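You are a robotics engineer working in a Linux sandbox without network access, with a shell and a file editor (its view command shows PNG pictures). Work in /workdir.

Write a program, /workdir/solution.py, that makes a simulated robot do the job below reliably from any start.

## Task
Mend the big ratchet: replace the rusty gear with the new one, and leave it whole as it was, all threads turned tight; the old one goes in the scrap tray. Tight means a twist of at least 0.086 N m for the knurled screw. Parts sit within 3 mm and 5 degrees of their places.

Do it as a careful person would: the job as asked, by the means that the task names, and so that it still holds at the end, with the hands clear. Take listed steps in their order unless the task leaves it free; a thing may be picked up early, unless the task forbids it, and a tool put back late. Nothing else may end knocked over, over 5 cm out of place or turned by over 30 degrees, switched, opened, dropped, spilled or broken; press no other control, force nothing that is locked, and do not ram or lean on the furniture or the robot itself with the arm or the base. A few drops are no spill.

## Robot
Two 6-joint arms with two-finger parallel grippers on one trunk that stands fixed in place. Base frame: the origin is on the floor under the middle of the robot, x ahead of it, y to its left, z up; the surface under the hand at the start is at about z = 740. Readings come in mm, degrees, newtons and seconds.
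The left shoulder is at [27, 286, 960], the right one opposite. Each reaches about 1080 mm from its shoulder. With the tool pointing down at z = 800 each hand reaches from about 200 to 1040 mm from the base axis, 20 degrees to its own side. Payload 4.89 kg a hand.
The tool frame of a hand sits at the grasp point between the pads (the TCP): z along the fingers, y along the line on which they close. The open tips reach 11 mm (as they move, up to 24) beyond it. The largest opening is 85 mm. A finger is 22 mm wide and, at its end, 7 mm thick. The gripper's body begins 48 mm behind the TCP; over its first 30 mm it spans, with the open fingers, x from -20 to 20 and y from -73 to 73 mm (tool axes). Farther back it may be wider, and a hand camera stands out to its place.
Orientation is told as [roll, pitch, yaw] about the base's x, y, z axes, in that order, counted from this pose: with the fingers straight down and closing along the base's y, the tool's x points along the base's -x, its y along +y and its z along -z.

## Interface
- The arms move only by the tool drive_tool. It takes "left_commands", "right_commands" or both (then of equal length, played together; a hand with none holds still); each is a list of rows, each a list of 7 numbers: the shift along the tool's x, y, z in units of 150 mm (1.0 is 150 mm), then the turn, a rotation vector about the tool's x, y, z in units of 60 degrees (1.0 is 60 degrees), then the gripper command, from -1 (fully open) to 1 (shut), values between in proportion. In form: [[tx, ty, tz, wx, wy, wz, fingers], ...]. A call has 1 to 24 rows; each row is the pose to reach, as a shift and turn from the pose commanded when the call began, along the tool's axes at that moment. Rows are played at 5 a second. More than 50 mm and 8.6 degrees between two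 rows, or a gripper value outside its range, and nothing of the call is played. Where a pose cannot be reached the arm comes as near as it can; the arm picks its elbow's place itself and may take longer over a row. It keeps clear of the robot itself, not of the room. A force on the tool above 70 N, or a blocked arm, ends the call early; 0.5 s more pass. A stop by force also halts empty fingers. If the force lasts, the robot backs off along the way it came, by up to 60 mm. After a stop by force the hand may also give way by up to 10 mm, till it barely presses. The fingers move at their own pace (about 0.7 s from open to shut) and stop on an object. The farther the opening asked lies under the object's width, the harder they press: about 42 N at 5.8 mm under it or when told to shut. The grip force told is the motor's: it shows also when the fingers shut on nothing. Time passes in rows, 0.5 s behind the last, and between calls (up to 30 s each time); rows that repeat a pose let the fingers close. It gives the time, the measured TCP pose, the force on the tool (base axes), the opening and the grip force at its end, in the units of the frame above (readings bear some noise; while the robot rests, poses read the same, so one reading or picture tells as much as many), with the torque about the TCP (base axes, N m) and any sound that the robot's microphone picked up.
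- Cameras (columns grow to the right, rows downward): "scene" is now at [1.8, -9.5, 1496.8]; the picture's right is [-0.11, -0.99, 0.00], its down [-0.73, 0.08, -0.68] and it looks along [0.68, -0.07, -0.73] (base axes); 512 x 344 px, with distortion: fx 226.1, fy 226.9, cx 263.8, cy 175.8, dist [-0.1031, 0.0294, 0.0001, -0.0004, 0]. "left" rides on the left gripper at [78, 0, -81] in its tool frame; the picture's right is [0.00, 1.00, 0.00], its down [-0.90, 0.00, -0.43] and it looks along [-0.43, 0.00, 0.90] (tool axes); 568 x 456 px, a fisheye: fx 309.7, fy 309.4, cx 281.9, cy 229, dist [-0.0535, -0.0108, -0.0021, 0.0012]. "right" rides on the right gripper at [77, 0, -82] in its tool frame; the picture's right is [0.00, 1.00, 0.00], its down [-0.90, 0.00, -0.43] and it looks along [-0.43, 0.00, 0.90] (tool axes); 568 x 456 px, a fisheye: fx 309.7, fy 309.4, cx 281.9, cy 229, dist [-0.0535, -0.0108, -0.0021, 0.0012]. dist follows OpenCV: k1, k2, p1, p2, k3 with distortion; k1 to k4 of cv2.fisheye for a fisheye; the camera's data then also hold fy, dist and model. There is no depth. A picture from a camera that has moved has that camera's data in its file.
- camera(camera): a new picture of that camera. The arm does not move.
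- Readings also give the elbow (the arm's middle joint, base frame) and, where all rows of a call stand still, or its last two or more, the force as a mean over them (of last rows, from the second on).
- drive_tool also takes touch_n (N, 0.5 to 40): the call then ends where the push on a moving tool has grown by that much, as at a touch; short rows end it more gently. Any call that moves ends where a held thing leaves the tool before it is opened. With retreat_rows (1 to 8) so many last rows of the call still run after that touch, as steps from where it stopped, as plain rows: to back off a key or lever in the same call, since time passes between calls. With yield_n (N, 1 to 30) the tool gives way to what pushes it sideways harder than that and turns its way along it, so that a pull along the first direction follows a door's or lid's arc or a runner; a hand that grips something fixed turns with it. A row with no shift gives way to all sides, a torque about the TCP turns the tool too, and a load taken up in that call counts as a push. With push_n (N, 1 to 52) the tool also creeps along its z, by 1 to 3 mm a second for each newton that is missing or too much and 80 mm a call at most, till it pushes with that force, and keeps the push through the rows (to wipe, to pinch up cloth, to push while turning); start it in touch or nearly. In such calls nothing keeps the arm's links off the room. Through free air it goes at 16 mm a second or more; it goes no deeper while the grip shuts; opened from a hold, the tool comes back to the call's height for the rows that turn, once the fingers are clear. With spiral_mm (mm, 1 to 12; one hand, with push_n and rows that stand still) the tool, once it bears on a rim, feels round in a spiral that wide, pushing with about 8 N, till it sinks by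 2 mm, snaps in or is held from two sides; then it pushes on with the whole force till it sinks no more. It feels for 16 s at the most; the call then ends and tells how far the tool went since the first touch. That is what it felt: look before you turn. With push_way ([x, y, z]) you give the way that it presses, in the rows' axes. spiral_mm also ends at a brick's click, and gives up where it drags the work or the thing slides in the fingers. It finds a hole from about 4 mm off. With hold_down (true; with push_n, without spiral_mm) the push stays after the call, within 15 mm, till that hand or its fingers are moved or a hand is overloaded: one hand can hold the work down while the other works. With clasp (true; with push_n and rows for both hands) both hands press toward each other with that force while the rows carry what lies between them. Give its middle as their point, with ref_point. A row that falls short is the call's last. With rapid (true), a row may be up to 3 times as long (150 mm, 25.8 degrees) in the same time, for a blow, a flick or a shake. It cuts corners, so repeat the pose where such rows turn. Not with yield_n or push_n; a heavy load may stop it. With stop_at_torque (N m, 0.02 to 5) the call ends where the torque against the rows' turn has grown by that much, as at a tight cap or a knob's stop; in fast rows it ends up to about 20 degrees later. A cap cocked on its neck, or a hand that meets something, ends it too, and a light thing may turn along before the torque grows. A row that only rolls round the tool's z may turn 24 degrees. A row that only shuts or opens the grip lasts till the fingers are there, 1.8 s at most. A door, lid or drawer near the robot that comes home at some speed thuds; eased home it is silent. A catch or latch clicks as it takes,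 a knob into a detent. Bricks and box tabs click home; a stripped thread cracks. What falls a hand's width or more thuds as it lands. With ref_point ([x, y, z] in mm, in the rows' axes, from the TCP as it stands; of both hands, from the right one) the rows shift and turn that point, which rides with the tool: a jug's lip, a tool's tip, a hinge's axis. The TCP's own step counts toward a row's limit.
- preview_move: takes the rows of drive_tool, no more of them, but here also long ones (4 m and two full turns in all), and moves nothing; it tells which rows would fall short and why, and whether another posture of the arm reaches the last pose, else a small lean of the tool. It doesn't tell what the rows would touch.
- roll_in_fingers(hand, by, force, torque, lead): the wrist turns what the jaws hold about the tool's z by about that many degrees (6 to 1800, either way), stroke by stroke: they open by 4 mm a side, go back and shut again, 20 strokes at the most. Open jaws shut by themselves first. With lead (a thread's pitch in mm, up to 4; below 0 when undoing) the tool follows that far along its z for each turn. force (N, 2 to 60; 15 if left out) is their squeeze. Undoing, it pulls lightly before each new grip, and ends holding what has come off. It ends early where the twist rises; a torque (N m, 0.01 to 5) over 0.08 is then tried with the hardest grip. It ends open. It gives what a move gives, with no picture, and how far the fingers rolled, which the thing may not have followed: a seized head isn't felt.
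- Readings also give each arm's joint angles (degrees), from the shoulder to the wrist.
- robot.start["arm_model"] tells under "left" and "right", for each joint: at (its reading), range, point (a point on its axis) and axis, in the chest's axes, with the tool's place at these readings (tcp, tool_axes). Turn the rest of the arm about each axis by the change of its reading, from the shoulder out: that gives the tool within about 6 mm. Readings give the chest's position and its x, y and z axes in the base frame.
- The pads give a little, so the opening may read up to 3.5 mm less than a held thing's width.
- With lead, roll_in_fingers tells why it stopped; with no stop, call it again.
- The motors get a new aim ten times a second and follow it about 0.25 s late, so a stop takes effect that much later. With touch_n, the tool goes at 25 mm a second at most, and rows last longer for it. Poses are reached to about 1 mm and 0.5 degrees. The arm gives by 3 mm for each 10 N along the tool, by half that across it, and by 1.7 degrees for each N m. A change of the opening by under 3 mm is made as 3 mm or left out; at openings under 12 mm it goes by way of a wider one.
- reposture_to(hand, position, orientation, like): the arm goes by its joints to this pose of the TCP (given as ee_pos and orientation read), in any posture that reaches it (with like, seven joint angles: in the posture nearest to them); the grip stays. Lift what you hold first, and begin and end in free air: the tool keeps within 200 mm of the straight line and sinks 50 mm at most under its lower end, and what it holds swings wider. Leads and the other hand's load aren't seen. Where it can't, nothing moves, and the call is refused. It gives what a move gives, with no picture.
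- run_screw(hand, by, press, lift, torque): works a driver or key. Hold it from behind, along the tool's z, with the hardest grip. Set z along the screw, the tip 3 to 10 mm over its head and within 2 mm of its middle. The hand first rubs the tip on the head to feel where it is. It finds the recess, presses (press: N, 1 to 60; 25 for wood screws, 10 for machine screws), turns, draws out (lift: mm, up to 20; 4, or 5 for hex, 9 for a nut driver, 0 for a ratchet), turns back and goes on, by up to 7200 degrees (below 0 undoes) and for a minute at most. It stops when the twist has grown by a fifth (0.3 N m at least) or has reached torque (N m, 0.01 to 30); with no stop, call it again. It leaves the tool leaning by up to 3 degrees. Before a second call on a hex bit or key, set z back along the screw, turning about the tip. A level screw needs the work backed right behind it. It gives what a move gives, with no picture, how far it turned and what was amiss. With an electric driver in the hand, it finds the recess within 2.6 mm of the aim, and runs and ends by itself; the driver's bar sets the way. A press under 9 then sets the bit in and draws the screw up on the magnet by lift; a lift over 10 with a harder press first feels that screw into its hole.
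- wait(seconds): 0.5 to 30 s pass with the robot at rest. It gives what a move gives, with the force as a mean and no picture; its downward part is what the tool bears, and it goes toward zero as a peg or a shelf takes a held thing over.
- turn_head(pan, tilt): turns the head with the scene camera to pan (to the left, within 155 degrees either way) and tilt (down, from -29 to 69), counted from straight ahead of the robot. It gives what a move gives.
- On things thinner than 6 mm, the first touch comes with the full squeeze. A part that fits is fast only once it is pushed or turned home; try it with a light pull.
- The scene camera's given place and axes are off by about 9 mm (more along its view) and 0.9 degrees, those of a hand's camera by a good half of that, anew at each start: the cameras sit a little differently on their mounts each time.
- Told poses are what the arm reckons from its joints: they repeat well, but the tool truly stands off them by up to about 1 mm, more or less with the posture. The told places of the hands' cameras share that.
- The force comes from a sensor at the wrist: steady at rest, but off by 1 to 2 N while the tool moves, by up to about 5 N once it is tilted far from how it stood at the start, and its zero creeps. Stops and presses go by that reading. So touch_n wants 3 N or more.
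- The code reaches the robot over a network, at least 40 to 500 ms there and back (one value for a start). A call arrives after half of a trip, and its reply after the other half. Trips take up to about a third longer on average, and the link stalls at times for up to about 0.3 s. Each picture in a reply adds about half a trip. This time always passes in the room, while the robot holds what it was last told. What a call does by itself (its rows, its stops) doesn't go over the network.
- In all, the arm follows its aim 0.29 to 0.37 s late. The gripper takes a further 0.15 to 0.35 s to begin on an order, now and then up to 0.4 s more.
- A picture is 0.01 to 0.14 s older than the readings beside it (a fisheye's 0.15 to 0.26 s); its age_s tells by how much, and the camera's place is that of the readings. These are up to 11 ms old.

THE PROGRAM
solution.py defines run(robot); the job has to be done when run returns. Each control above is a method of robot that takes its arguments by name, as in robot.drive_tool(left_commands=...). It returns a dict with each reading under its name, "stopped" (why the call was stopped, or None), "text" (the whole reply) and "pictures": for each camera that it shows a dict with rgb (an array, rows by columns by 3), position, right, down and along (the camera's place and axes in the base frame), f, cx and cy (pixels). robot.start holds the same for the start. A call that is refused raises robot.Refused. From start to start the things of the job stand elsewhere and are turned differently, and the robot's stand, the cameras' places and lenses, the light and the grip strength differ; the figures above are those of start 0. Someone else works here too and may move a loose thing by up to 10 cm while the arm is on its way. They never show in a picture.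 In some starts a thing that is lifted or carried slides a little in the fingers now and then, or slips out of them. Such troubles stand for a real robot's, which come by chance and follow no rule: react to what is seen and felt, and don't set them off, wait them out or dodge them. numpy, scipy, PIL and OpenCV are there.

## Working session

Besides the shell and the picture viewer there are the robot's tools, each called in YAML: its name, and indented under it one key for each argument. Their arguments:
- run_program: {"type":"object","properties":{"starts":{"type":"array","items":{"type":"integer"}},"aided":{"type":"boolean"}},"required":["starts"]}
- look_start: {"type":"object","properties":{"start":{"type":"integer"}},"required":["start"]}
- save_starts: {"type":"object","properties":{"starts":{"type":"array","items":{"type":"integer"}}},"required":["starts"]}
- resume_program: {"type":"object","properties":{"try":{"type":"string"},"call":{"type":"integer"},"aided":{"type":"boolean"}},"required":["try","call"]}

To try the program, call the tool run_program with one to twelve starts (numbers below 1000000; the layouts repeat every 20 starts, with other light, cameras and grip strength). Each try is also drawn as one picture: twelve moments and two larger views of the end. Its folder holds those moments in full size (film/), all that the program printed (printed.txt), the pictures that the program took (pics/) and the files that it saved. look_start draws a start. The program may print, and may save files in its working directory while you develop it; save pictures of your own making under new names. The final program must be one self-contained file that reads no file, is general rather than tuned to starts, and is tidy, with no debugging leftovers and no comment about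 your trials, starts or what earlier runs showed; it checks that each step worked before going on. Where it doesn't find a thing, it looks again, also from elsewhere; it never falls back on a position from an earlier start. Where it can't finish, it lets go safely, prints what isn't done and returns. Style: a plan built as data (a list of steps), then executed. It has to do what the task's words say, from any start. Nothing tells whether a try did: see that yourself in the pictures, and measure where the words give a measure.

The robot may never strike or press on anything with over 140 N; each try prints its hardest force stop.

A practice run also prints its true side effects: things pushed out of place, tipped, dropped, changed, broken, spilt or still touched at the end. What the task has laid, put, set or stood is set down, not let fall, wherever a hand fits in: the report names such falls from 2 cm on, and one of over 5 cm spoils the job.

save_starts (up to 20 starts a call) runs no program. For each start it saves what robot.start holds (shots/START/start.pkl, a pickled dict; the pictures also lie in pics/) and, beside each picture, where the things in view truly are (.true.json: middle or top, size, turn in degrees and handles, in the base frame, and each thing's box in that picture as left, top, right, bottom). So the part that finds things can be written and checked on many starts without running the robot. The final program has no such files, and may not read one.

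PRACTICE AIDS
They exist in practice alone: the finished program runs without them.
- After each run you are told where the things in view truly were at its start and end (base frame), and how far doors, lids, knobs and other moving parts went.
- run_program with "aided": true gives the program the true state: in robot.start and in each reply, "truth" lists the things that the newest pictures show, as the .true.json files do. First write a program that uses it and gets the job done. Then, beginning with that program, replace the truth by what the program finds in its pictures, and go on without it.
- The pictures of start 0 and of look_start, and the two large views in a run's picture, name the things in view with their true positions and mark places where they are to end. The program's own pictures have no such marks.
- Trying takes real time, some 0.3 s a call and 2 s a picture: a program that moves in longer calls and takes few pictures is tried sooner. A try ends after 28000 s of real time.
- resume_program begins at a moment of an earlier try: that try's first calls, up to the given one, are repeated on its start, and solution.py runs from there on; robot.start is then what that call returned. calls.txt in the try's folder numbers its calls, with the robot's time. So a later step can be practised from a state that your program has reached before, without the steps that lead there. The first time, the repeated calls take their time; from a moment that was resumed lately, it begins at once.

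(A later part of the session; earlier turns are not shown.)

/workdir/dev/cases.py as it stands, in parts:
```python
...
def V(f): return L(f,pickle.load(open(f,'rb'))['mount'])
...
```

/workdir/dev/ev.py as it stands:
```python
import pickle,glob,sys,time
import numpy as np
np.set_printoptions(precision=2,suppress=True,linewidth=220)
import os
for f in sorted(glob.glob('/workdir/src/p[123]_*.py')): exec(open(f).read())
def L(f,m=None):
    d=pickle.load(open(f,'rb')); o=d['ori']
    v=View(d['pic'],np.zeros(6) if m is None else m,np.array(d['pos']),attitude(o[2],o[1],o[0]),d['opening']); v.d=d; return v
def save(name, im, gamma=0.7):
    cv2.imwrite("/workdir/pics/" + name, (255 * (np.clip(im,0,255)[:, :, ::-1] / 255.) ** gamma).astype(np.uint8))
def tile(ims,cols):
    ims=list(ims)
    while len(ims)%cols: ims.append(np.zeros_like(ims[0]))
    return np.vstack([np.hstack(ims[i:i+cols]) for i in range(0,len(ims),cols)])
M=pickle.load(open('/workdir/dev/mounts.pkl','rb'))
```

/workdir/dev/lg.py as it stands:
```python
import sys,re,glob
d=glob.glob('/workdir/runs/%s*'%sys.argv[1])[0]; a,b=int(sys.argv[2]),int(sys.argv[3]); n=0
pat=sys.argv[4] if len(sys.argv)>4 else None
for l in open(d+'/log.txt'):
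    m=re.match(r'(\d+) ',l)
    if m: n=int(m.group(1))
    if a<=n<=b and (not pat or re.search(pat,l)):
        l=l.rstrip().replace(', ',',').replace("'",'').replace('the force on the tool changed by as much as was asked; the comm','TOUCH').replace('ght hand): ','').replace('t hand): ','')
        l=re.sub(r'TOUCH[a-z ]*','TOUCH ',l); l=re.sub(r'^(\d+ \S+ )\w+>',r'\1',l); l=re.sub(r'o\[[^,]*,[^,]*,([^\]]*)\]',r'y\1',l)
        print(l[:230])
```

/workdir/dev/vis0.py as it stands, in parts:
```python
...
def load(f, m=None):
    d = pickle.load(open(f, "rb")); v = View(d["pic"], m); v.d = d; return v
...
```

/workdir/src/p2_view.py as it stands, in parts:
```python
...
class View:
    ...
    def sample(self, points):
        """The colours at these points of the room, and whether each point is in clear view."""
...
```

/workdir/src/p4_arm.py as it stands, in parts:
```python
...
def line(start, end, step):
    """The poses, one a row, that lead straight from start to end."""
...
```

run_program:
  starts: [60,61,62,63,64,65,66,67,68,69]
  aided: true

```text
start 60: the program ran to its end; ended at 485 s after 294 calls; force stops 0; side effects: none; picture: runs/022_start60/film.png
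truly, at the start (base frame, mm): new gear middle [573.0, -103.0, 771.0], turned -9.0 degrees; ratchet cover middle [730.0, -127.0, 797.0], turned -90.0 degrees; knurled screw middle [730.0, -143.0, 796.0], turned -90.0 degrees; knurled screw middle [730.0, -180.0, 796.0], turned -90.0 degrees; rusty gear middle [730.0, -90.0, 794.0], turned -90.0 degrees; scrap top [678.0, 71.0, 744.0], turned -66.0 degrees; scrap tray middle [678.0, 71.0, 756.0], turned -66.0 degrees; screw block middle [615.0, -340.0, 750.0], turned -90.0 degrees; gear block middle [605.0, -220.0, 746.0], turned -90.0 degrees
truly, at the end (base frame, mm): new gear middle [730.0, -90.0, 795.0], turned 1.0 degrees; ratchet cover middle [729.0, -127.0, 797.0], turned -91.0 degrees; knurled screw middle [730.0, -143.0, 802.0], turned -1.0 degrees; knurled screw middle [730.0, -174.0, 801.0], turned 13.0 degrees; rusty gear middle [678.0, 72.0, 775.0], turned -90.0 degrees; scrap top [678.0, 71.0, 744.0], turned -66.0 degrees; gear block middle [605.0, -220.0, 746.0], turned -90.0 degrees; leaflet middle [951.0, -106.0, 873.0], turned -102.0 degrees; scrap tray middle [678.0, 71.0, 756.0], turned -66.0 degrees; screw block middle [615.0, -340.0, 750.0], turned -90.0 degrees
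Trying to start the inner screw: the fingers met something on their way down
Trying to start the inner screw: the fingers met something on their way down
Trying to start the inner screw: the fingers met something on their way down
Trying to start the inner screw: the fingers met something on their way down
Trying to start the inner screw: the fingers met something on their way down
Not done: start the inner screw; start the outer screw; tighten the outer screw; tighten the inner screw; square up the new gear; look the ratchet over
calls 294

start 61: the program ran to its end; ended at 549 s after 293 calls; force stops 0; side effects: none; picture: runs/022_start61/film.png
truly, at the start (base frame, mm): new gear middle [755.0, -177.0, 771.0], turned 87.0 degrees; ratchet cover middle [680.0, -77.0, 797.0], turned -90.0 degrees; knurled screw middle [680.0, -93.0, 796.0], turned -90.0 degrees; knurled screw middle [680.0, -130.0, 796.0], turned -90.0 degrees; rusty gear middle [680.0, -40.0, 794.0], turned -90.0 degrees; scrap top [654.0, 181.0, 744.0], turned -104.0 degrees; screw block middle [565.0, -290.0, 750.0], turned -90.0 degrees; scrap tray middle [654.0, 181.0, 756.0], turned -104.0 degrees; gear block middle [555.0, -170.0, 746.0], turned -90.0 degrees; leaflet middle [920.0, -123.0, 873.0], turned -96.0 degrees
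truly, at the end (base frame, mm): new gear middle [680.0, -40.0, 795.0], turned 90.0 degrees; ratchet cover middle [680.0, -78.0, 797.0], turned -91.0 degrees; knurled screw middle [680.0, -93.0, 802.0], turned 5.0 degrees; knurled screw middle [680.0, -123.0, 800.0], turned 21.0 degrees; rusty gear middle [655.0, 180.0, 775.0], turned -90.0 degrees; scrap top [654.0, 181.0, 744.0], turned -104.0 degrees; gear block middle [555.0, -170.0, 746.0], turned -90.0 degrees; leaflet middle [920.0, -123.0, 873.0], turned -96.0 degrees; screw block middle [565.0, -290.0, 750.0], turned -90.0 degrees; scrap tray middle [654.0, 181.0, 756.0], turned -104.0 degrees
Trying to start the inner screw: the fingers met something on their way down
Trying to start the inner screw: the fingers met something on their way down
Trying to start the inner screw: the fingers met something on their way down
Trying to start the inner screw: the fingers met something on their way down
Trying to start the inner screw: the fingers met something on their way down
Not done: start the inner screw; start the outer screw; tighten the outer screw; tighten the inner screw; square up the new gear; look the ratchet over
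calls 293

start 62: the program ran to its end; ended at 580 s after 323 calls; force stops 0; side effects: none; picture: runs/022_start62/film.png
truly, at the start (base frame, mm): new gear middle [518.0, -77.0, 771.0], turned -72.0 degrees; ratchet cover middle [730.0, -27.0, 797.0], turned -90.0 degrees; knurled screw middle [730.0, -43.0, 796.0], turned -90.0 degrees; knurled screw middle [730.0, -80.0, 796.0], turned -90.0 degrees; rusty gear middle [730.0, 10.0, 794.0], turned -90.0 degrees; scrap top [823.0, 171.0, 744.0], turned -110.0 degrees; screw block middle [615.0, -240.0, 750.0], turned -90.0 degrees; gear block middle [605.0, -120.0, 746.0], turned -90.0 degrees; scrap tray middle [823.0, 171.0, 756.0], turned -110.0 degrees; leaflet middle [947.0, -164.0, 873.0], turned -78.0 degrees
truly, at the end (base frame, mm): new gear middle [730.0, 10.0, 794.0], turned -89.0 degrees; ratchet cover middle [729.0, -27.0, 797.0], turned -90.0 degrees; knurled screw middle [730.0, -43.0, 802.0], turned 4.0 degrees; knurled screw middle [730.0, -74.0, 801.0], turned 135.0 degrees; rusty gear middle [824.0, 173.0, 775.0], turned -90.0 degrees; scrap top [823.0, 171.0, 744.0], turned -110.0 degrees; gear block middle [605.0, -120.0, 746.0], turned -90.0 degrees; leaflet middle [947.0, -164.0, 873.0], turned -78.0 degrees; screw block middle [615.0, -240.0, 750.0], turned -90.0 degrees; scrap tray middle [823.0, 171.0, 756.0], turned -110.0 degrees
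Trying to fit the new gear: it slipped out of the fingers
Trying to start the inner screw: the fingers met something on their way down
Trying to start the inner screw: the fingers met something on their way down
Trying to start the inner screw: the fingers met something on their way down
Trying to start the inner screw: the fingers met something on their way down
Trying to start the inner screw: the fingers met something on their way down
Not done: start the inner screw; start the outer screw; tighten the outer screw; tighten the inner screw; square up the new gear; look the ratchet over
calls 323

start 63: the program ran to its end; ended at 507 s after 297 calls; force stops 0; side effects: none; picture: runs/022_start63/film.png
truly, at the start (base frame, mm): new gear middle [614.0, -13.0, 771.0], turned 1.0 degrees; ratchet cover middle [730.0, -27.0, 797.0], turned -90.0 degrees; knurled screw middle [730.0, -43.0, 796.0], turned -90.0 degrees; knurled screw middle [730.0, -80.0, 796.0], turned -90.0 degrees; rusty gear middle [730.0, 10.0, 794.0], turned -90.0 degrees; scrap top [703.0, 225.0, 744.0], turned -98.0 degrees; scrap tray middle [703.0, 225.0, 756.0], turned -98.0 degrees; screw block middle [615.0, -240.0, 750.0], turned -90.0 degrees; gear block middle [605.0, -120.0, 746.0], turned -90.0 degrees
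truly, at the end (base frame, mm): new gear middle [730.0, 10.0, 794.0], turned 0.0 degrees; ratchet cover middle [730.0, -28.0, 797.0], turned -91.0 degrees; knurled screw middle [730.0, -43.0, 801.0], turned 82.0 degrees; knurled screw middle [724.0, -76.0, 800.0], turned 49.0 degrees; rusty gear middle [702.0, 225.0, 775.0], turned -90.0 degrees; scrap top [703.0, 225.0, 744.0], turned -98.0 degrees; leaflet middle [948.0, -44.0, 873.0], turned -96.0 degrees; gear block middle [605.0, -120.0, 746.0], turned -90.0 degrees; screw block middle [615.0, -240.0, 750.0], turned -90.0 degrees; scrap tray middle [703.0, 225.0, 756.0], turned -98.0 degrees
Trying to start the inner screw: the fingers met something on their way down
Trying to start the inner screw: the fingers met something on their way down
Trying to start the outer screw: the screw has fallen
Trying to start the outer screw: the screw has fallen
Trying to start the outer screw: the screw has fallen
Trying to start the outer screw: the screw has fallen
Trying to start the outer screw: the screw has fallen
Not done: start the outer screw; tighten the outer screw; tighten the inner screw; square up the new gear; look the ratchet over
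calls 297

start 64: the program ran to its end; ended at 683 s after 383 calls; force stops 0; side effects: none; picture: runs/022_start64/film.png
truly, at the start (base frame, mm): new gear middle [579.0, -32.0, 771.0], turned 129.0 degrees; ratchet cover middle [680.0, -77.0, 797.0], turned -90.0 degrees; knurled screw middle [680.0, -93.0, 796.0], turned -90.0 degrees; knurled screw middle [680.0, -130.0, 796.0], turned -90.0 degrees; rusty gear middle [680.0, -40.0, 794.0], turned -90.0 degrees; scrap top [698.0, 127.0, 744.0], turned -92.0 degrees; screw block middle [565.0, -290.0, 750.0], turned -90.0 degrees; gear block middle [555.0, -170.0, 746.0], turned -90.0 degrees; scrap tray middle [698.0, 127.0, 756.0], turned -92.0 degrees; leaflet middle [921.0, -196.0, 873.0], turned -90.0 degrees
truly, at the end (base frame, mm): new gear middle [680.0, -40.0, 795.0], turned 89.0 degrees; ratchet cover middle [680.0, -77.0, 797.0], turned -90.0 degrees; knurled screw middle [680.0, -93.0, 796.0], turned -164.0 degrees; knurled screw middle [680.0, -130.0, 796.0], turned -166.0 degrees; rusty gear middle [699.0, 129.0, 775.0], turned -90.0 degrees; scrap top [698.0, 127.0, 744.0], turned -92.0 degrees; screw block middle [565.0, -290.0, 750.0], turned -90.0 degrees; gear block middle [555.0, -170.0, 746.0], turned -90.0 degrees; scrap tray middle [698.0, 127.0, 756.0], turned -92.0 degrees
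Trying to start the outer screw: the thread does not take the screw
The ratchet is mended, and the rusty gear is in the scrap tray.
calls 383

start 65: the program ran to its end; ended at 540 s after 301 calls; force stops 0; side effects: none; picture: runs/022_start65/film.png
truly, at the start (base frame, mm): new gear middle [711.0, -86.0, 771.0], turned 60.0 degrees; ratchet cover middle [630.0, -27.0, 797.0], turned -90.0 degrees; knurled screw middle [630.0, -43.0, 796.0], turned -90.0 degrees; knurled screw middle [630.0, -80.0, 796.0], turned -90.0 degrees; rusty gear middle [630.0, 10.0, 794.0], turned -90.0 degrees; scrap top [691.0, 235.0, 744.0], turned -94.0 degrees; screw block middle [515.0, -240.0, 750.0], turned -90.0 degrees; scrap tray middle [691.0, 235.0, 756.0], turned -94.0 degrees; gear block middle [505.0, -120.0, 746.0], turned -90.0 degrees; leaflet middle [860.0, -102.0, 873.0], turned -91.0 degrees
truly, at the end (base frame, mm): new gear middle [630.0, 11.0, 795.0], turned 91.0 degrees; ratchet cover middle [630.0, -27.0, 797.0], turned -90.0 degrees; knurled screw middle [630.0, -43.0, 802.0], turned 8.0 degrees; knurled screw middle [627.0, -67.0, 803.0], turned -158.0 degrees; rusty gear middle [693.0, 234.0, 775.0], turned -90.0 degrees; scrap top [691.0, 235.0, 744.0], turned -94.0 degrees; gear block middle [505.0, -120.0, 746.0], turned -90.0 degrees; leaflet middle [860.0, -102.0, 873.0], turned -91.0 degrees; screw block middle [515.0, -240.0, 750.0], turned -90.0 degrees; scrap tray middle [691.0, 235.0, 756.0], turned -94.0 degrees
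Trying to start the inner screw: the fingers met something on their way down
Trying to start the inner screw: the fingers met something on their way down
Trying to start the inner screw: the fingers met something on their way down
Trying to start the inner screw: the fingers met something on their way down
Trying to start the inner screw: the fingers met something on their way down
Not done: start the inner screw; start the outer screw; tighten the outer screw; tighten the inner screw; square up the new gear; look the ratchet over
calls 301

start 66: the program ran to its end; ended at 709 s after 389 calls; force stops 0; side effects: none; picture: runs/022_start66/film.png
truly, at the start (base frame, mm): new gear middle [709.0, -50.0, 771.0], turned -128.0 degrees; ratchet cover middle [630.0, 73.0, 797.0], turned -90.0 degrees; knurled screw middle [630.0, 57.0, 796.0], turned -90.0 degrees; knurled screw middle [630.0, 20.0, 796.0], turned -90.0 degrees; rusty gear middle [630.0, 110.0, 794.0], turned -90.0 degrees; scrap top [642.0, 264.0, 744.0], turned -94.0 degrees; scrap tray middle [642.0, 264.0, 756.0], turned -94.0 degrees; screw block middle [515.0, -140.0, 750.0], turned -90.0 degrees; leaflet middle [879.0, 30.0, 873.0], turned -92.0 degrees; gear block middle [505.0, -20.0, 746.0], turned -90.0 degrees
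truly, at the end (base frame, mm): new gear middle [630.0, 110.0, 794.0], turned -90.0 degrees; ratchet cover middle [629.0, 73.0, 797.0], turned -90.0 degrees; knurled screw middle [630.0, 57.0, 796.0], turned -171.0 degrees; knurled screw middle [630.0, 20.0, 796.0], turned -166.0 degrees; rusty gear middle [642.0, 264.0, 775.0], turned -90.0 degrees; scrap top [642.0, 264.0, 744.0], turned -94.0 degrees; scrap tray middle [642.0, 264.0, 756.0], turned -94.0 degrees; screw block middle [515.0, -140.0, 750.0], turned -90.0 degrees
The ratchet is mended, and the rusty gear is in the scrap tray.
calls 389

start 67: the program ran to its end; ended at 467 s after 292 calls; force stops 0; side effects: none; picture: runs/022_start67/film.png
truly, at the start (base frame, mm): new gear middle [516.0, 37.0, 771.0], turned -81.0 degrees; ratchet cover middle [630.0, 23.0, 797.0], turned -90.0 degrees; knurled screw middle [630.0, 7.0, 796.0], turned -90.0 degrees; knurled screw middle [630.0, -30.0, 796.0], turned -90.0 degrees; rusty gear middle [630.0, 60.0, 794.0], turned -90.0 degrees; scrap top [576.0, 247.0, 744.0], turned -65.0 degrees; scrap tray middle [576.0, 247.0, 756.0], turned -65.0 degrees; screw block middle [515.0, -190.0, 750.0], turned -90.0 degrees; leaflet middle [808.0, 13.0, 873.0], turned -93.0 degrees; gear block middle [505.0, -70.0, 746.0], turned -90.0 degrees
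truly, at the end (base frame, mm): new gear middle [630.0, 60.0, 795.0], turned -90.0 degrees; ratchet cover middle [630.0, 22.0, 797.0], turned -90.0 degrees; knurled screw middle [630.0, 7.0, 802.0], turned 3.0 degrees; knurled screw middle [632.0, -24.0, 800.0], turned -179.0 degrees; rusty gear middle [575.0, 246.0, 775.0], turned -90.0 degrees; scrap top [576.0, 247.0, 744.0], turned -65.0 degrees; leaflet middle [808.0, 13.0, 873.0], turned -93.0 degrees; gear block middle [505.0, -70.0, 746.0], turned -90.0 degrees; screw block middle [515.0, -190.0, 750.0], turned -90.0 degrees; scrap tray middle [576.0, 247.0, 756.0], turned -65.0 degrees
Trying to start the inner screw: the fingers met something on their way down
Trying to start the inner screw: the fingers met something on their way down
Trying to start the inner screw: the fingers met something on their way down
Trying to start the inner screw: the fingers met something on their way down
Trying to start the inner screw: the fingers met something on their way down
Not done: start the inner screw; start the outer screw; tighten the outer screw; tighten the inner screw; square up the new gear; look the ratchet over
calls 292

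start 68: the program ran to its end; ended at 489 s after 298 calls; force stops 0; side effects: none; picture: runs/022_start68/film.png
truly, at the start (base frame, mm): new gear middle [571.0, -31.0, 771.0], turned -36.0 degrees; ratchet cover middle [730.0, -27.0, 797.0], turned -90.0 degrees; knurled screw middle [730.0, -43.0, 796.0], turned -90.0 degrees; knurled screw middle [730.0, -80.0, 796.0], turned -90.0 degrees; rusty gear middle [730.0, 10.0, 794.0], turned -90.0 degrees; scrap top [711.0, 227.0, 744.0], turned -72.0 degrees; scrap tray middle [711.0, 227.0, 756.0], turned -72.0 degrees; screw block middle [615.0, -240.0, 750.0], turned -90.0 degrees; gear block middle [605.0, -120.0, 746.0], turned -90.0 degrees
truly, at the end (base frame, mm): new gear middle [730.0, 10.0, 795.0], turned 0.0 degrees; ratchet cover middle [730.0, -27.0, 797.0], turned -91.0 degrees; knurled screw middle [730.0, -43.0, 802.0], turned 5.0 degrees; knurled screw middle [730.0, -73.0, 800.0], turned 11.0 degrees; rusty gear middle [711.0, 229.0, 775.0], turned -90.0 degrees; scrap top [711.0, 227.0, 744.0], turned -72.0 degrees; gear block middle [605.0, -120.0, 746.0], turned -90.0 degrees; leaflet middle [961.0, -158.0, 873.0], turned -88.0 degrees; screw block middle [615.0, -240.0, 750.0], turned -90.0 degrees; scrap tray middle [711.0, 227.0, 756.0], turned -72.0 degrees
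Trying to start the inner screw: the fingers met something on their way down
Trying to start the inner screw: the fingers met something on their way down
Trying to start the inner screw: the fingers met something on their way down
Trying to start the inner screw: the fingers met something on their way down
Trying to start the inner screw: the fingers met something on their way down
Not done: start the inner screw; start the outer screw; tighten the outer screw; tighten the inner screw; square up the new gear; look the ratchet over
calls 298

start 69: the program ran to its end; ended at 641 s after 372 calls; force stops 0; side effects: none; picture: runs/022_start69/film.png
truly, at the start (base frame, mm): new gear middle [565.0, 16.0, 771.0], turned 13.0 degrees; ratchet cover middle [730.0, -27.0, 797.0], turned -90.0 degrees; knurled screw middle [730.0, -43.0, 796.0], turned -90.0 degrees; knurled screw middle [730.0, -80.0, 796.0], turned -90.0 degrees; rusty gear middle [730.0, 10.0, 794.0], turned -90.0 degrees; scrap top [713.0, 243.0, 744.0], turned -123.0 degrees; scrap tray middle [713.0, 243.0, 756.0], turned -123.0 degrees; screw block middle [615.0, -240.0, 750.0], turned -90.0 degrees; gear block middle [605.0, -120.0, 746.0], turned -90.0 degrees
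truly, at the end (base frame, mm): new gear middle [730.0, 10.0, 795.0], turned 0.0 degrees; ratchet cover middle [730.0, -27.0, 797.0], turned -90.0 degrees; knurled screw middle [730.0, -43.0, 796.0], turned -165.0 degrees; knurled screw middle [730.0, -80.0, 796.0], turned -137.0 degrees; rusty gear middle [712.0, 244.0, 775.0], turned -90.0 degrees; scrap top [713.0, 243.0, 744.0], turned -123.0 degrees; screw block middle [615.0, -240.0, 750.0], turned -90.0 degrees; scrap tray middle [713.0, 243.0, 756.0], turned -123.0 degrees; gear block middle [605.0, -120.0, 746.0], turned -90.0 degrees
The ratchet is mended, and the rusty gear is in the scrap tray.
calls 372
```

```bash
cd /workdir; for s in 60 64 65 66 69; do echo == $s; python3 dev/lg.py 022_start$s 128 290 "screw[12] " | sed -E 's/F\[[^]]*\]//; s/\[(new|rusty) gear[^]]*\]//g' | cut -c1-220 | head -12; done
```

```text
== 60
140 251.0 take_cover r 3{touch_n: 12.0} p[730.4,-89.3,826.5] y-0.3  T0.02 op38.4/37.9  [cover 730 -126 806 y-90 t0] [screw1 730 -143 805 y4 t0] [screw2 730 -180 805 y18 t0]
141 253.3 lay_cover r 8 p[731.3,-158.5,833.7] y-0.2  T0.01 op38.4/37.2  [cover 731 -196 814 y-90 t1] [screw1 731 -212 813 y4 t1] [screw2 731 -250 814 y18 t1]
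142 256.1 lay_cover>set_in r 13{touch_n: 5.0} p[730.6,-157.9,820.3] y-0.3  T0.03 op38.4/38.0 0 (rithe force on the tool changed by as much as was asked; the [cover 730 -195 800 y-90 t1] [screw1 730 -211 800 y4 t1] [
143 257.4 lay_cover>set_grip r 1 p[730.6,-158.0,820.4] y-0.3  T0.01 op52.0/0.0  [cover 730 -195 799 y-90 t2] [screw1 730 -211 799 y4 t2]
241 393.4 take_cover>take>set_grip r 1 p[731.8,-157.9,819.5] y0.4  T0.06 op38.9/37.5  [screw1 730 -210 799 y4 t2] [screw2 730 -242 805 y14 t43]
242 394.7 take_cover r 3{touch_n: 12.0} p[730.9,-157.9,827.1] y0.5  T0.0 op38.9/36.8  [cover 729 -195 807 y-90 t2] [screw1 729 -210 807 y4 t2] [screw2 729 -242 812 y14 t43]
243 397.5 lay_cover r 6 p[732.4,-90.9,859.1] y-0.7  T0.04 op38.9/37.0  [cover 730 -128 839 y-91 t2] [screw1 730 -144 839 y3 t2] [screw2 729 -175 845 y12 t44]
244 402.3 lay_cover>set_in r 23{touch_n: 5.0} p[730.9,-89.8,819.5] y-0.1  T0.09 op38.9/37.6 0 (rithe force on the tool changed by as much as was asked; the  [cover 729 -127 799 y-91 t2] [
245 403.6 lay_cover>set_grip r 1 p[730.2,-90.3,819.4] y-0.1  T0.03 op52.0/0.1   [cover 729 -127 797 y-90 t0] [screw2 729 -174 801 y15 t43]
261 425.2 reach_for_screw>reach_down r 5{touch_n: 8.0} p[731.0,-142.3,832.0] y161.9  T0.04 op27.6/0.1  (rithe force on the tool changed by as much as was asked; the  [screw2 729 -174 801 y16 t42]
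262 426.3 rise r 2 p[730.6,-142.8,874.6] y161.8  T0.02 op28.1/0.0  [screw2 729 -174 801 y15 t41]
269 439.5 reach_for_screw>reach_down r 5{touch_n: 8.0} p[730.9,-141.4,829.7] y162.0  T0.05 op27.6/0.1  (rithe force on the tool changed by as much as was asked; the  [cover 729 -127 797 y-91 t0] [screw2 729 -174 801 
== 64
141 266.6 take_cover r 3{touch_n: 12.0} p[679.4,-40.4,827.2] y-0.3  T-0.02 op38.7/42.1  [cover 680 -77 806 y-90 t1] [screw1 680 -93 805 y5 t1] [screw2 680 -130 804 y6 t1]
142 269.1 lay_cover r 8 p[678.9,-108.3,832.6] y-0.3  T0.01 op38.7/41.5  [cover 679 -145 811 y-90 t0] [screw1 680 -161 811 y5 t0] [screw2 680 -198 811 y6 t0] 
143 271.7 lay_cover>set_in r 12{touch_n: 5.0} p[679.0,-108.3,820.7] y-0.3  T-0.01 op38.5/41.5  (rithe force on the tool changed by as much as was asked; the  [cover 679 -146 801 y-90 t1] [screw1 680 -161 800 y5 t1]
144 273.2 lay_cover>set_grip r 1 p[679.0,-108.2,820.9] y-0.3  T-0.01 op51.9/0.1  [cover 679 -146 799 y-90 t2] [screw1 680 -161 799 y5 t2]
242 414.7 take_cover>take>set_grip r 1 p[678.8,-109.9,819.1] y0.0  T-0.1 op38.7/41.7  [cover 680 -147 799 y-90 t2] [screw1 680 -163 799 y6 t2] [screw2 680 -200 806 y8 t0]
243 416.2 take_cover r 3{touch_n: 12.0} p[678.3,-109.7,827.3] y0.0  T-0.01 op38.7/41.6  [cover 679 -147 807 y-90 t2] [screw1 680 -163 807 y6 t2] [screw2 680 -200 808 y8 t2]
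244 418.3 lay_cover r 6 p[680.0,-39.7,859.6] y0.0  T0.01 op38.7/41.7  [cover 681 -77 840 y-90 t2] [screw1 681 -93 840 y6 t2] [screw2 681 -130 841 y8 t2]
245 423.3 lay_cover>set_in r 23{touch_n: 5.0} p[679.6,-39.3,818.8] y0.0  T0.02 op38.7/41.5 1 (rithe force on the tool changed by as much as was asked; the [cover 681 -77 798 y-90 t1] [screw1 680 -93 802 y8 t0] [scr
266 455.5 start_screw r 12{push_n: 4.0} p[679.4,-92.7,823.6] y-120.1  T0.03 op16.7/41.7  [screw1 680 -93 801 y85 t0]
279 480.2 start_screw r 12{push_n: 4.0} p[679.5,-129.9,823.6] y-119.9  T0.02 op16.7/41.7  [screw2 680 -130 801 y86 t0]
280 482.1 holds_fast r 5{touch_n: 5.0} p[679.4,-130.0,823.6] y-120.0  T0.0 op16.7/41.9  [screw2 680 -130 801 y85 t0]
284 492.1 start_screw r 12{push_n: 4.0} p[679.1,-130.2,824.2] y-120.1  T0.01 op16.7/41.7  [screw2 680 -130 800 y164 t0]
== 65
128 251.1 holds_fast r 3 p[630.0,-42.7,821.8] y162.4  T0.0 op16.4/40.0  [screw1 630 -43 802 y7 t0]
144 277.6 take_cover r 3{touch_n: 12.0} p[629.9,10.1,828.0] y-0.1  T-0.01 op38.4/39.8  [cover 630 -27 807 y-90 t0] [screw1 630 -43 806 y7 t0] [screw2 630 -80 806 y175 t0]
145 280.1 lay_cover r 8 p[630.0,-58.9,832.2] y-0.1  T0.02 op38.4/39.7  [cover 630 -96 811 y-90 t0] [screw1 630 -112 810 y7 t0] [screw2 630 -149 810 y175 t0]
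146 282.9 lay_cover>set_in r 12{touch_n: 5.0} p[629.4,-58.6,821.1] y-0.2  T0.0 op38.4/39.7 0 (rithe force on the tool changed by as much as was asked; the [cover 630 -96 801 y-90 t1] [screw1 630 -111 801 y7 t1] [sc
147 284.4 lay_cover>set_grip r 1 p[629.4,-58.7,821.2] y-0.2  T0.0 op52.1/0.1  [cover 630 -96 799 y-90 t2] [screw1 630 -111 799 y7 t2]
248 441.9 take_cover>take>set_grip r 1 p[630.1,-59.3,819.1] y0.2  T-0.05 op38.9/39.2  [cover 630 -97 799 y-90 t2] [screw1 630 -112 799 y7 t2] [screw2 627 -143 805 y177 t51]
249 443.4 take_cover r 3{touch_n: 12.0} p[629.9,-59.5,827.4] y0.2  T-0.01 op38.9/39.3  [cover 630 -97 807 y-90 t2] [screw1 630 -112 807 y7 t2] [screw2 627 -143 812 y177 t52]
250 445.6 lay_cover r 6 p[629.5,8.9,859.2] y-0.4  T0.01 op38.9/39.4  [cover 629 -28 839 y-90 t2] [screw1 629 -44 839 y7 t2] [screw2 625 -74 844 y177 t52]
251 450.5 lay_cover>set_in r 23{touch_n: 5.0} p[629.6,10.7,819.3] y0.1  T0.01 op38.9/39.4 1 (rithe force on the tool changed by as much as was asked; the  [cover 629 -26 799 y-90 t2] [sc
252 452.0 lay_cover>set_grip r 1 p[629.7,10.7,819.3] y0.1  T0.01 op52.1/0.1  [cover 630 -27 797 y-90 t0] [screw2 627 -67 804 y-158 t90]
268 475.5 reach_for_screw>reach_down r 6{touch_n: 8.0} p[629.7,-43.1,835.0] y161.8  T0.02 op27.9/0.0  (rithe force on the tool changed by as much as was asked; the   [screw2 627 -67 803 y
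== 66
130 250.6 undo_screw r 12 p[629.5,56.2,822.0] y161.9  T0.02 op16.7/37.6  [screw1 630 57 802 y-1 t0]
131 252.5 holds_fast r 5{touch_n: 5.0} p[629.3,56.3,826.3] y161.8  T0.02 op16.7/37.6  [screw1 630 57 806 y-2 t1]
132 253.9 holds_fast r 2 p[629.4,56.2,822.9] y161.8  T0.0 op16.7/37.9  [screw1 630 57 803 y-3 t0]
133 255.4 set_grip r 1 p[629.4,56.2,822.9] y161.8  T0.0 op28.1/0.1  [screw1 630 57 802 y-2 t0]
148 281.4 take_cover r 3{touch_n: 12.0} p[630.2,109.7,827.2] y0.0  T0.0 op38.3/37.0  [cover 630 73 805 y-90 t1] [screw1 630 57 805 y-2 t1] [screw2 630 20 804 y5 t1] 
149 283.9 lay_cover r 8 p[629.9,41.0,832.5] y0.0  T0.01 op38.3/37.2  [cover 630 4 811 y-90 t0] [screw1 630 -12 810 y-2 t0] [screw2 630 -49 810 y5 t0]
150 286.6 lay_cover>set_in r 12{touch_n: 5.0} p[630.4,41.3,820.9] y0.0  T0.0 op38.3/37.7  (rithe force on the tool changed by as much as was asked; the  [cover 630 5 801 y-90 t1] [screw1 630 -12 800 y-2 t1] [screw2 
151 288.2 lay_cover>set_grip r 1 p[630.4,41.4,821.3] y0.0  T-0.01 op52.1/0.1  [cover 630 5 799 y-90 t2] [screw1 630 -12 799 y-2 t2]
251 441.2 take_cover>take>set_grip r 1 p[630.7,41.4,819.1] y0.8  T-0.08 op38.9/37.4  [screw1 631 -11 799 y-2 t2] [screw2 630 -48 806 y5 t0]
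252 442.7 take_cover r 3{touch_n: 12.0} p[630.4,41.3,828.0] y0.8  T0.0 op38.9/37.1  [cover 630 5 808 y-90 t2] [screw1 630 -11 808 y-2 t2] [screw2 630 -48 809 y5 t2]
253 444.8 lay_cover r 6 p[629.5,108.6,859.7] y0.3  T0.01 op38.9/37.4  [cover 629 72 840 y-90 t2] [screw1 629 56 840 y-2 t2] [screw2 628 19 842 y5 t2]
254 449.7 lay_cover>set_in r 23{touch_n: 5.0} p[629.8,109.4,819.1] y0.4  T0.04 op38.9/37.2 0 (rithe force on the tool changed by as much as was asked; the [cover 629 73 799 y-90 t2] [screw1 630 57 802 y-2 t0] [scre
== 69
140 258.2 take_cover r 3{touch_n: 12.0} p[729.9,9.7,827.1] y0.3  T0.01 op38.9/36.6  [cover 730 -27 806 y-90 t0] [screw1 730 -43 806 y7 t0] [screw2 730 -80 805 y35 t0]
141 260.7 lay_cover r 8 p[730.7,-58.2,832.4] y0.3  T0.01 op38.9/36.3  [cover 731 -95 812 y-90 t0] [screw1 731 -111 811 y7 t0] [screw2 731 -148 812 y35 t0]
142 263.2 lay_cover>set_in r 12{touch_n: 5.0} p[730.0,-58.2,820.3] y0.2  T0.05 op38.9/36.5 0 (rithe force on the tool changed by as much as was asked; the [cover 730 -95 800 y-90 t1] [screw1 730 -111 800 y7 t1] [sc
143 264.7 lay_cover>set_grip r 1 p[730.0,-58.3,820.6] y0.2  T0.02 op51.9/0.1  [cover 730 -95 799 y-90 t2] [screw1 730 -111 799 y7 t2]
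242 399.9 take_cover>take>set_grip r 1 p[730.4,-59.2,819.7] y1.1  T0.02 op38.9/36.6  [cover 730 -96 799 y-90 t2] [screw1 730 -112 799 y7 t2] [screw2 730 -149 806 y35 t0]
243 401.3 take_cover r 3{touch_n: 12.0} p[730.1,-59.3,827.9] y1.1  T0.01 op38.9/36.6  [cover 730 -96 807 y-90 t1] [screw1 730 -112 807 y7 t1] [screw2 730 -149 808 y35 t1]
244 403.4 lay_cover r 6 p[729.4,9.7,860.0] y0.6  T0.0 op38.9/36.2  [cover 729 -27 840 y-90 t2] [screw1 729 -43 840 y7 t2] [screw2 729 -80 841 y34 t2]
245 408.3 lay_cover>set_in r 23{touch_n: 5.0} p[730.6,9.6,819.2] y0.6  T0.02 op38.9/36.4 1 (rithe force on the tool changed by as much as was asked; the [cover 730 -27 798 y-90 t1] [screw1 730 -43 802 y7 t0] [screw
264 437.4 start_screw r 12{push_n: 4.0} p[730.1,-43.4,824.1] y-120.3  T0.05 op16.8/37.1  [screw1 730 -43 801 y85 t0]
276 461.0 start_screw r 12{push_n: 4.0} p[730.3,-79.7,823.7] y-120.2  T0.02 op16.8/36.6  [screw2 730 -80 801 y113 t0]
280 469.1 regrip_screw>take>set_grip r 1 p[730.7,-80.5,822.2] y162.0  T0.04 op16.8/36.5  [screw2 730 -80 801 y114 t0]
281 472.4 tighten_screw r 12{stop_at_torque: 0.08} p[730.5,-79.7,821.5] y-120.3  T0.04 op16.8/36.8  [screw2 730 -80 800 y-168 t0]
```

```bash
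cd /workdir; for s in 60 61 62 63 64 65 66 67 68 69; do echo == $s; grep -E "\[screw2" runs/022_start$s/log.txt | awk '$1>135 && $1<256' | sed -E 's/^([0-9]+ [^ ]+ [^ ]+) .*p(\[[^]]*\]) o.*(\[screw2[^]]*\]).*/\1 \2 \3/' | head -7; done
```

```text
== 60
140 251.0 take_off_cover>take_cover [730.4, -89.3, 826.5] [screw2 730 -180 805 y18 t0]
141 253.3 take_off_cover>lay_cover [731.3, -158.5, 833.7] [screw2 731 -250 814 y18 t1]
142 256.1 take_off_cover>lay_cover>set_in [730.6, -157.9, 820.3] [screw2 730 -248 806 y18 t0]
241 393.4 put_on_cover>take_cover>take>set_grip [731.8, -157.9, 819.5] [screw2 730 -242 805 y14 t43]
242 394.7 put_on_cover>take_cover [730.9, -157.9, 827.1] [screw2 729 -242 812 y14 t43]
243 397.5 put_on_cover>lay_cover [732.4, -90.9, 859.1] [screw2 729 -175 845 y12 t44]
244 402.3 put_on_cover>lay_cover>set_in [730.9, -89.8, 819.5] [screw2 729 -174 805 y13 t44]
== 61
136 278.5 take_off_cover>take_cover [679.7, -39.3, 825.4] [screw2 680 -130 803 y6 t1]
137 281.1 take_off_cover>lay_cover [679.8, -108.0, 835.1] [screw2 681 -199 814 y6 t0]
138 283.9 take_off_cover>lay_cover>set_in [680.2, -108.4, 821.5] [screw2 681 -199 806 y6 t0]
240 446.1 put_on_cover>take_cover>take>set_grip [681.4, -108.6, 819.8] [screw2 681 -191 804 y14 t57]
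241 447.9 put_on_cover>take_cover [681.3, -108.7, 827.3] [screw2 681 -191 811 y14 t56]
242 450.1 put_on_cover>lay_cover [679.4, -39.8, 859.1] [screw2 679 -122 844 y13 t57]
243 455.1 put_on_cover>lay_cover>set_in [679.9, -40.0, 819.6] [screw2 679 -122 804 y14 t56]
== 62
140 271.8 take_off_cover>take_cover [730.0, 11.3, 826.9] [screw2 730 -80 805 y125 t0]
141 274.3 take_off_cover>lay_cover [730.7, -56.7, 832.9] [screw2 730 -148 811 y125 t0]
142 276.8 take_off_cover>lay_cover>set_in [729.9, -57.6, 821.8] [screw2 730 -149 806 y125 t0]
== 63
137 261.9 take_off_cover>take_cover [729.3, 9.5, 827.1] [screw2 730 -80 806 y55 t0]
138 264.4 take_off_cover>lay_cover [729.4, -58.2, 832.2] [screw2 730 -148 812 y55 t0]
139 267.1 take_off_cover>lay_cover>set_in [729.4, -58.2, 820.2] [screw2 730 -148 806 y55 t0]
240 414.8 put_on_cover>take_cover>take>set_grip [730.7, -58.6, 819.3] [screw2 731 -143 805 y46 t41]
241 416.3 put_on_cover>take_cover [730.3, -58.7, 827.3] [screw2 730 -143 813 y46 t41]
242 418.4 put_on_cover>lay_cover [730.2, 9.0, 859.2] [screw2 730 -75 845 y45 t42]
243 423.3 put_on_cover>lay_cover>set_in [729.6, 9.9, 819.1] [screw2 729 -74 804 y45 t42]
== 64
141 266.6 take_off_cover>take_cover [679.4, -40.4, 827.2] [screw2 680 -130 804 y6 t1]
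142 269.1 take_off_cover>lay_cover [678.9, -108.3, 832.6] [screw2 680 -198 811 y6 t0]
143 271.7 take_off_cover>lay_cover>set_in [679.0, -108.3, 820.7] [screw2 680 -198 806 y6 t0]
242 414.7 put_on_cover>take_cover>take>set_grip [678.8, -109.9, 819.1] [screw2 680 -200 806 y8 t0]
243 416.2 put_on_cover>take_cover [678.3, -109.7, 827.3] [screw2 680 -200 808 y8 t2]
244 418.3 put_on_cover>lay_cover [680.0, -39.7, 859.6] [screw2 681 -130 841 y8 t2]
245 423.3 put_on_cover>lay_cover>set_in [679.6, -39.3, 818.8] [screw2 680 -130 802 y8 t0]
== 65
144 277.6 take_off_cover>take_cover [629.9, 10.1, 828.0] [screw2 630 -80 806 y175 t0]
145 280.1 take_off_cover>lay_cover [630.0, -58.9, 832.2] [screw2 630 -149 810 y175 t0]
146 282.9 take_off_cover>lay_cover>set_in [629.4, -58.6, 821.1] [screw2 630 -149 806 y175 t0]
248 441.9 put_on_cover>take_cover>take>set_grip [630.1, -59.3, 819.1] [screw2 627 -143 805 y177 t51]
249 443.4 put_on_cover>take_cover [629.9, -59.5, 827.4] [screw2 627 -143 812 y177 t52]
250 445.6 put_on_cover>lay_cover [629.5, 8.9, 859.2] [screw2 625 -74 844 y177 t52]
251 450.5 put_on_cover>lay_cover>set_in [629.6, 10.7, 819.3] [screw2 626 -73 804 y178 t54]
== 66
148 281.4 take_off_cover>take_cover [630.2, 109.7, 827.2] [screw2 630 20 804 y5 t1]
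149 283.9 take_off_cover>lay_cover [629.9, 41.0, 832.5] [screw2 630 -49 810 y5 t0]
150 286.6 take_off_cover>lay_cover>set_in [630.4, 41.3, 820.9] [screw2 630 -49 806 y5 t0]
251 441.2 put_on_cover>take_cover>take>set_grip [630.7, 41.4, 819.1] [screw2 630 -48 806 y5 t0]
252 442.7 put_on_cover>take_cover [630.4, 41.3, 828.0] [screw2 630 -48 809 y5 t2]
253 444.8 put_on_cover>lay_cover [629.5, 108.6, 859.7] [screw2 628 19 842 y5 t2]
254 449.7 put_on_cover>lay_cover>set_in [629.8, 109.4, 819.1] [screw2 630 20 802 y8 t0]
== 67
139 249.7 take_off_cover>take_cover [630.7, 59.8, 827.7] [screw2 631 -30 806 y-153 t0]
140 252.0 take_off_cover>lay_cover [630.2, -8.8, 831.9] [screw2 629 -98 811 y-153 t0]
141 254.4 take_off_cover>lay_cover>set_in [629.9, -9.0, 821.0] [screw2 629 -99 806 y-153 t0]
239 378.4 put_on_cover>take_cover>take>set_grip [631.1, -9.6, 819.5] [screw2 633 -94 805 y-172 t46]
240 379.8 put_on_cover>take_cover [630.1, -9.9, 827.2] [screw2 632 -94 812 y-172 t47]
241 381.7 put_on_cover>lay_cover [630.5, 59.1, 860.1] [screw2 632 -25 845 y-173 t48]
242 386.6 put_on_cover>lay_cover>set_in [631.0, 59.4, 819.3] [screw2 632 -24 803 y-176 t49]
== 68
140 256.1 take_off_cover>take_cover [730.4, 9.9, 827.6] [screw2 730 -80 805 y7 t1]
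141 258.6 take_off_cover>lay_cover [731.1, -58.3, 831.9] [screw2 730 -148 809 y7 t1]
142 261.1 take_off_cover>lay_cover>set_in [731.0, -58.2, 821.2] [screw2 730 -148 806 y7 t0]
245 397.0 put_on_cover>take_cover>take>set_grip [731.4, -58.5, 819.5] [screw2 732 -142 805 y11 t47]
246 398.4 put_on_cover>take_cover [732.1, -58.3, 828.5] [screw2 732 -142 812 y11 t47]
247 400.4 put_on_cover>lay_cover [730.3, 9.0, 858.7] [screw2 730 -74 843 y10 t47]
248 405.2 put_on_cover>lay_cover>set_in [730.8, 9.6, 819.1] [screw2 731 -73 803 y8 t47]
== 69
140 258.2 take_off_cover>take_cover [729.9, 9.7, 827.1] [screw2 730 -80 805 y35 t0]
141 260.7 take_off_cover>lay_cover [730.7, -58.2, 832.4] [screw2 731 -148 812 y35 t0]
142 263.2 take_off_cover>lay_cover>set_in [730.0, -58.2, 820.3] [screw2 730 -148 806 y35 t0]
242 399.9 put_on_cover>take_cover>take>set_grip [730.4, -59.2, 819.7] [screw2 730 -149 806 y35 t0]
243 401.3 put_on_cover>take_cover [730.1, -59.3, 827.9] [screw2 730 -149 808 y35 t1]
244 403.4 put_on_cover>lay_cover [729.4, 9.7, 860.0] [screw2 729 -80 841 y34 t2]
245 408.3 put_on_cover>lay_cover>set_in [730.6, 9.6, 819.2] [screw2 730 -80 802 y35 t0]
```

```bash
cd /workdir/dev; cat > e12.py <<'E'
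from cases import *
ims=[]
for run in ('022_start60','022_start64','022_start66'):
  for f in sorted(glob.glob('/workdir/runs/%s/v*.pkl'%run)):
    d=pickle.load(open(f,'rb'))
    if d['where'].startswith('measure_ratchet') and 'peer' in d['where'] or d['where'].startswith('take_off_cover>lay_cover') and 'peer' in d['where']:
        v=V(f); G=np.array(d['known']['rusty gear'][:2])
        a=np.arange(-40,220,0.25); c=np.arange(-45,45,0.25)
        P=np.stack(np.broadcast_arrays(G[0]-c[:,None],G[1]-a[None,:],793.),-1)
        im,_=v.sample(P); im=im.copy()
        for k in range(-40,220,10):
            cv2.line(im,(int((k+40)*4),0),(int((k+40)*4),60 if k%50 else 100),(255,0,0),1)
        ims.append(im)
save('m.png',tile(ims,2),0.55)
E
python3 e12.py
```

```text
(no output)
```

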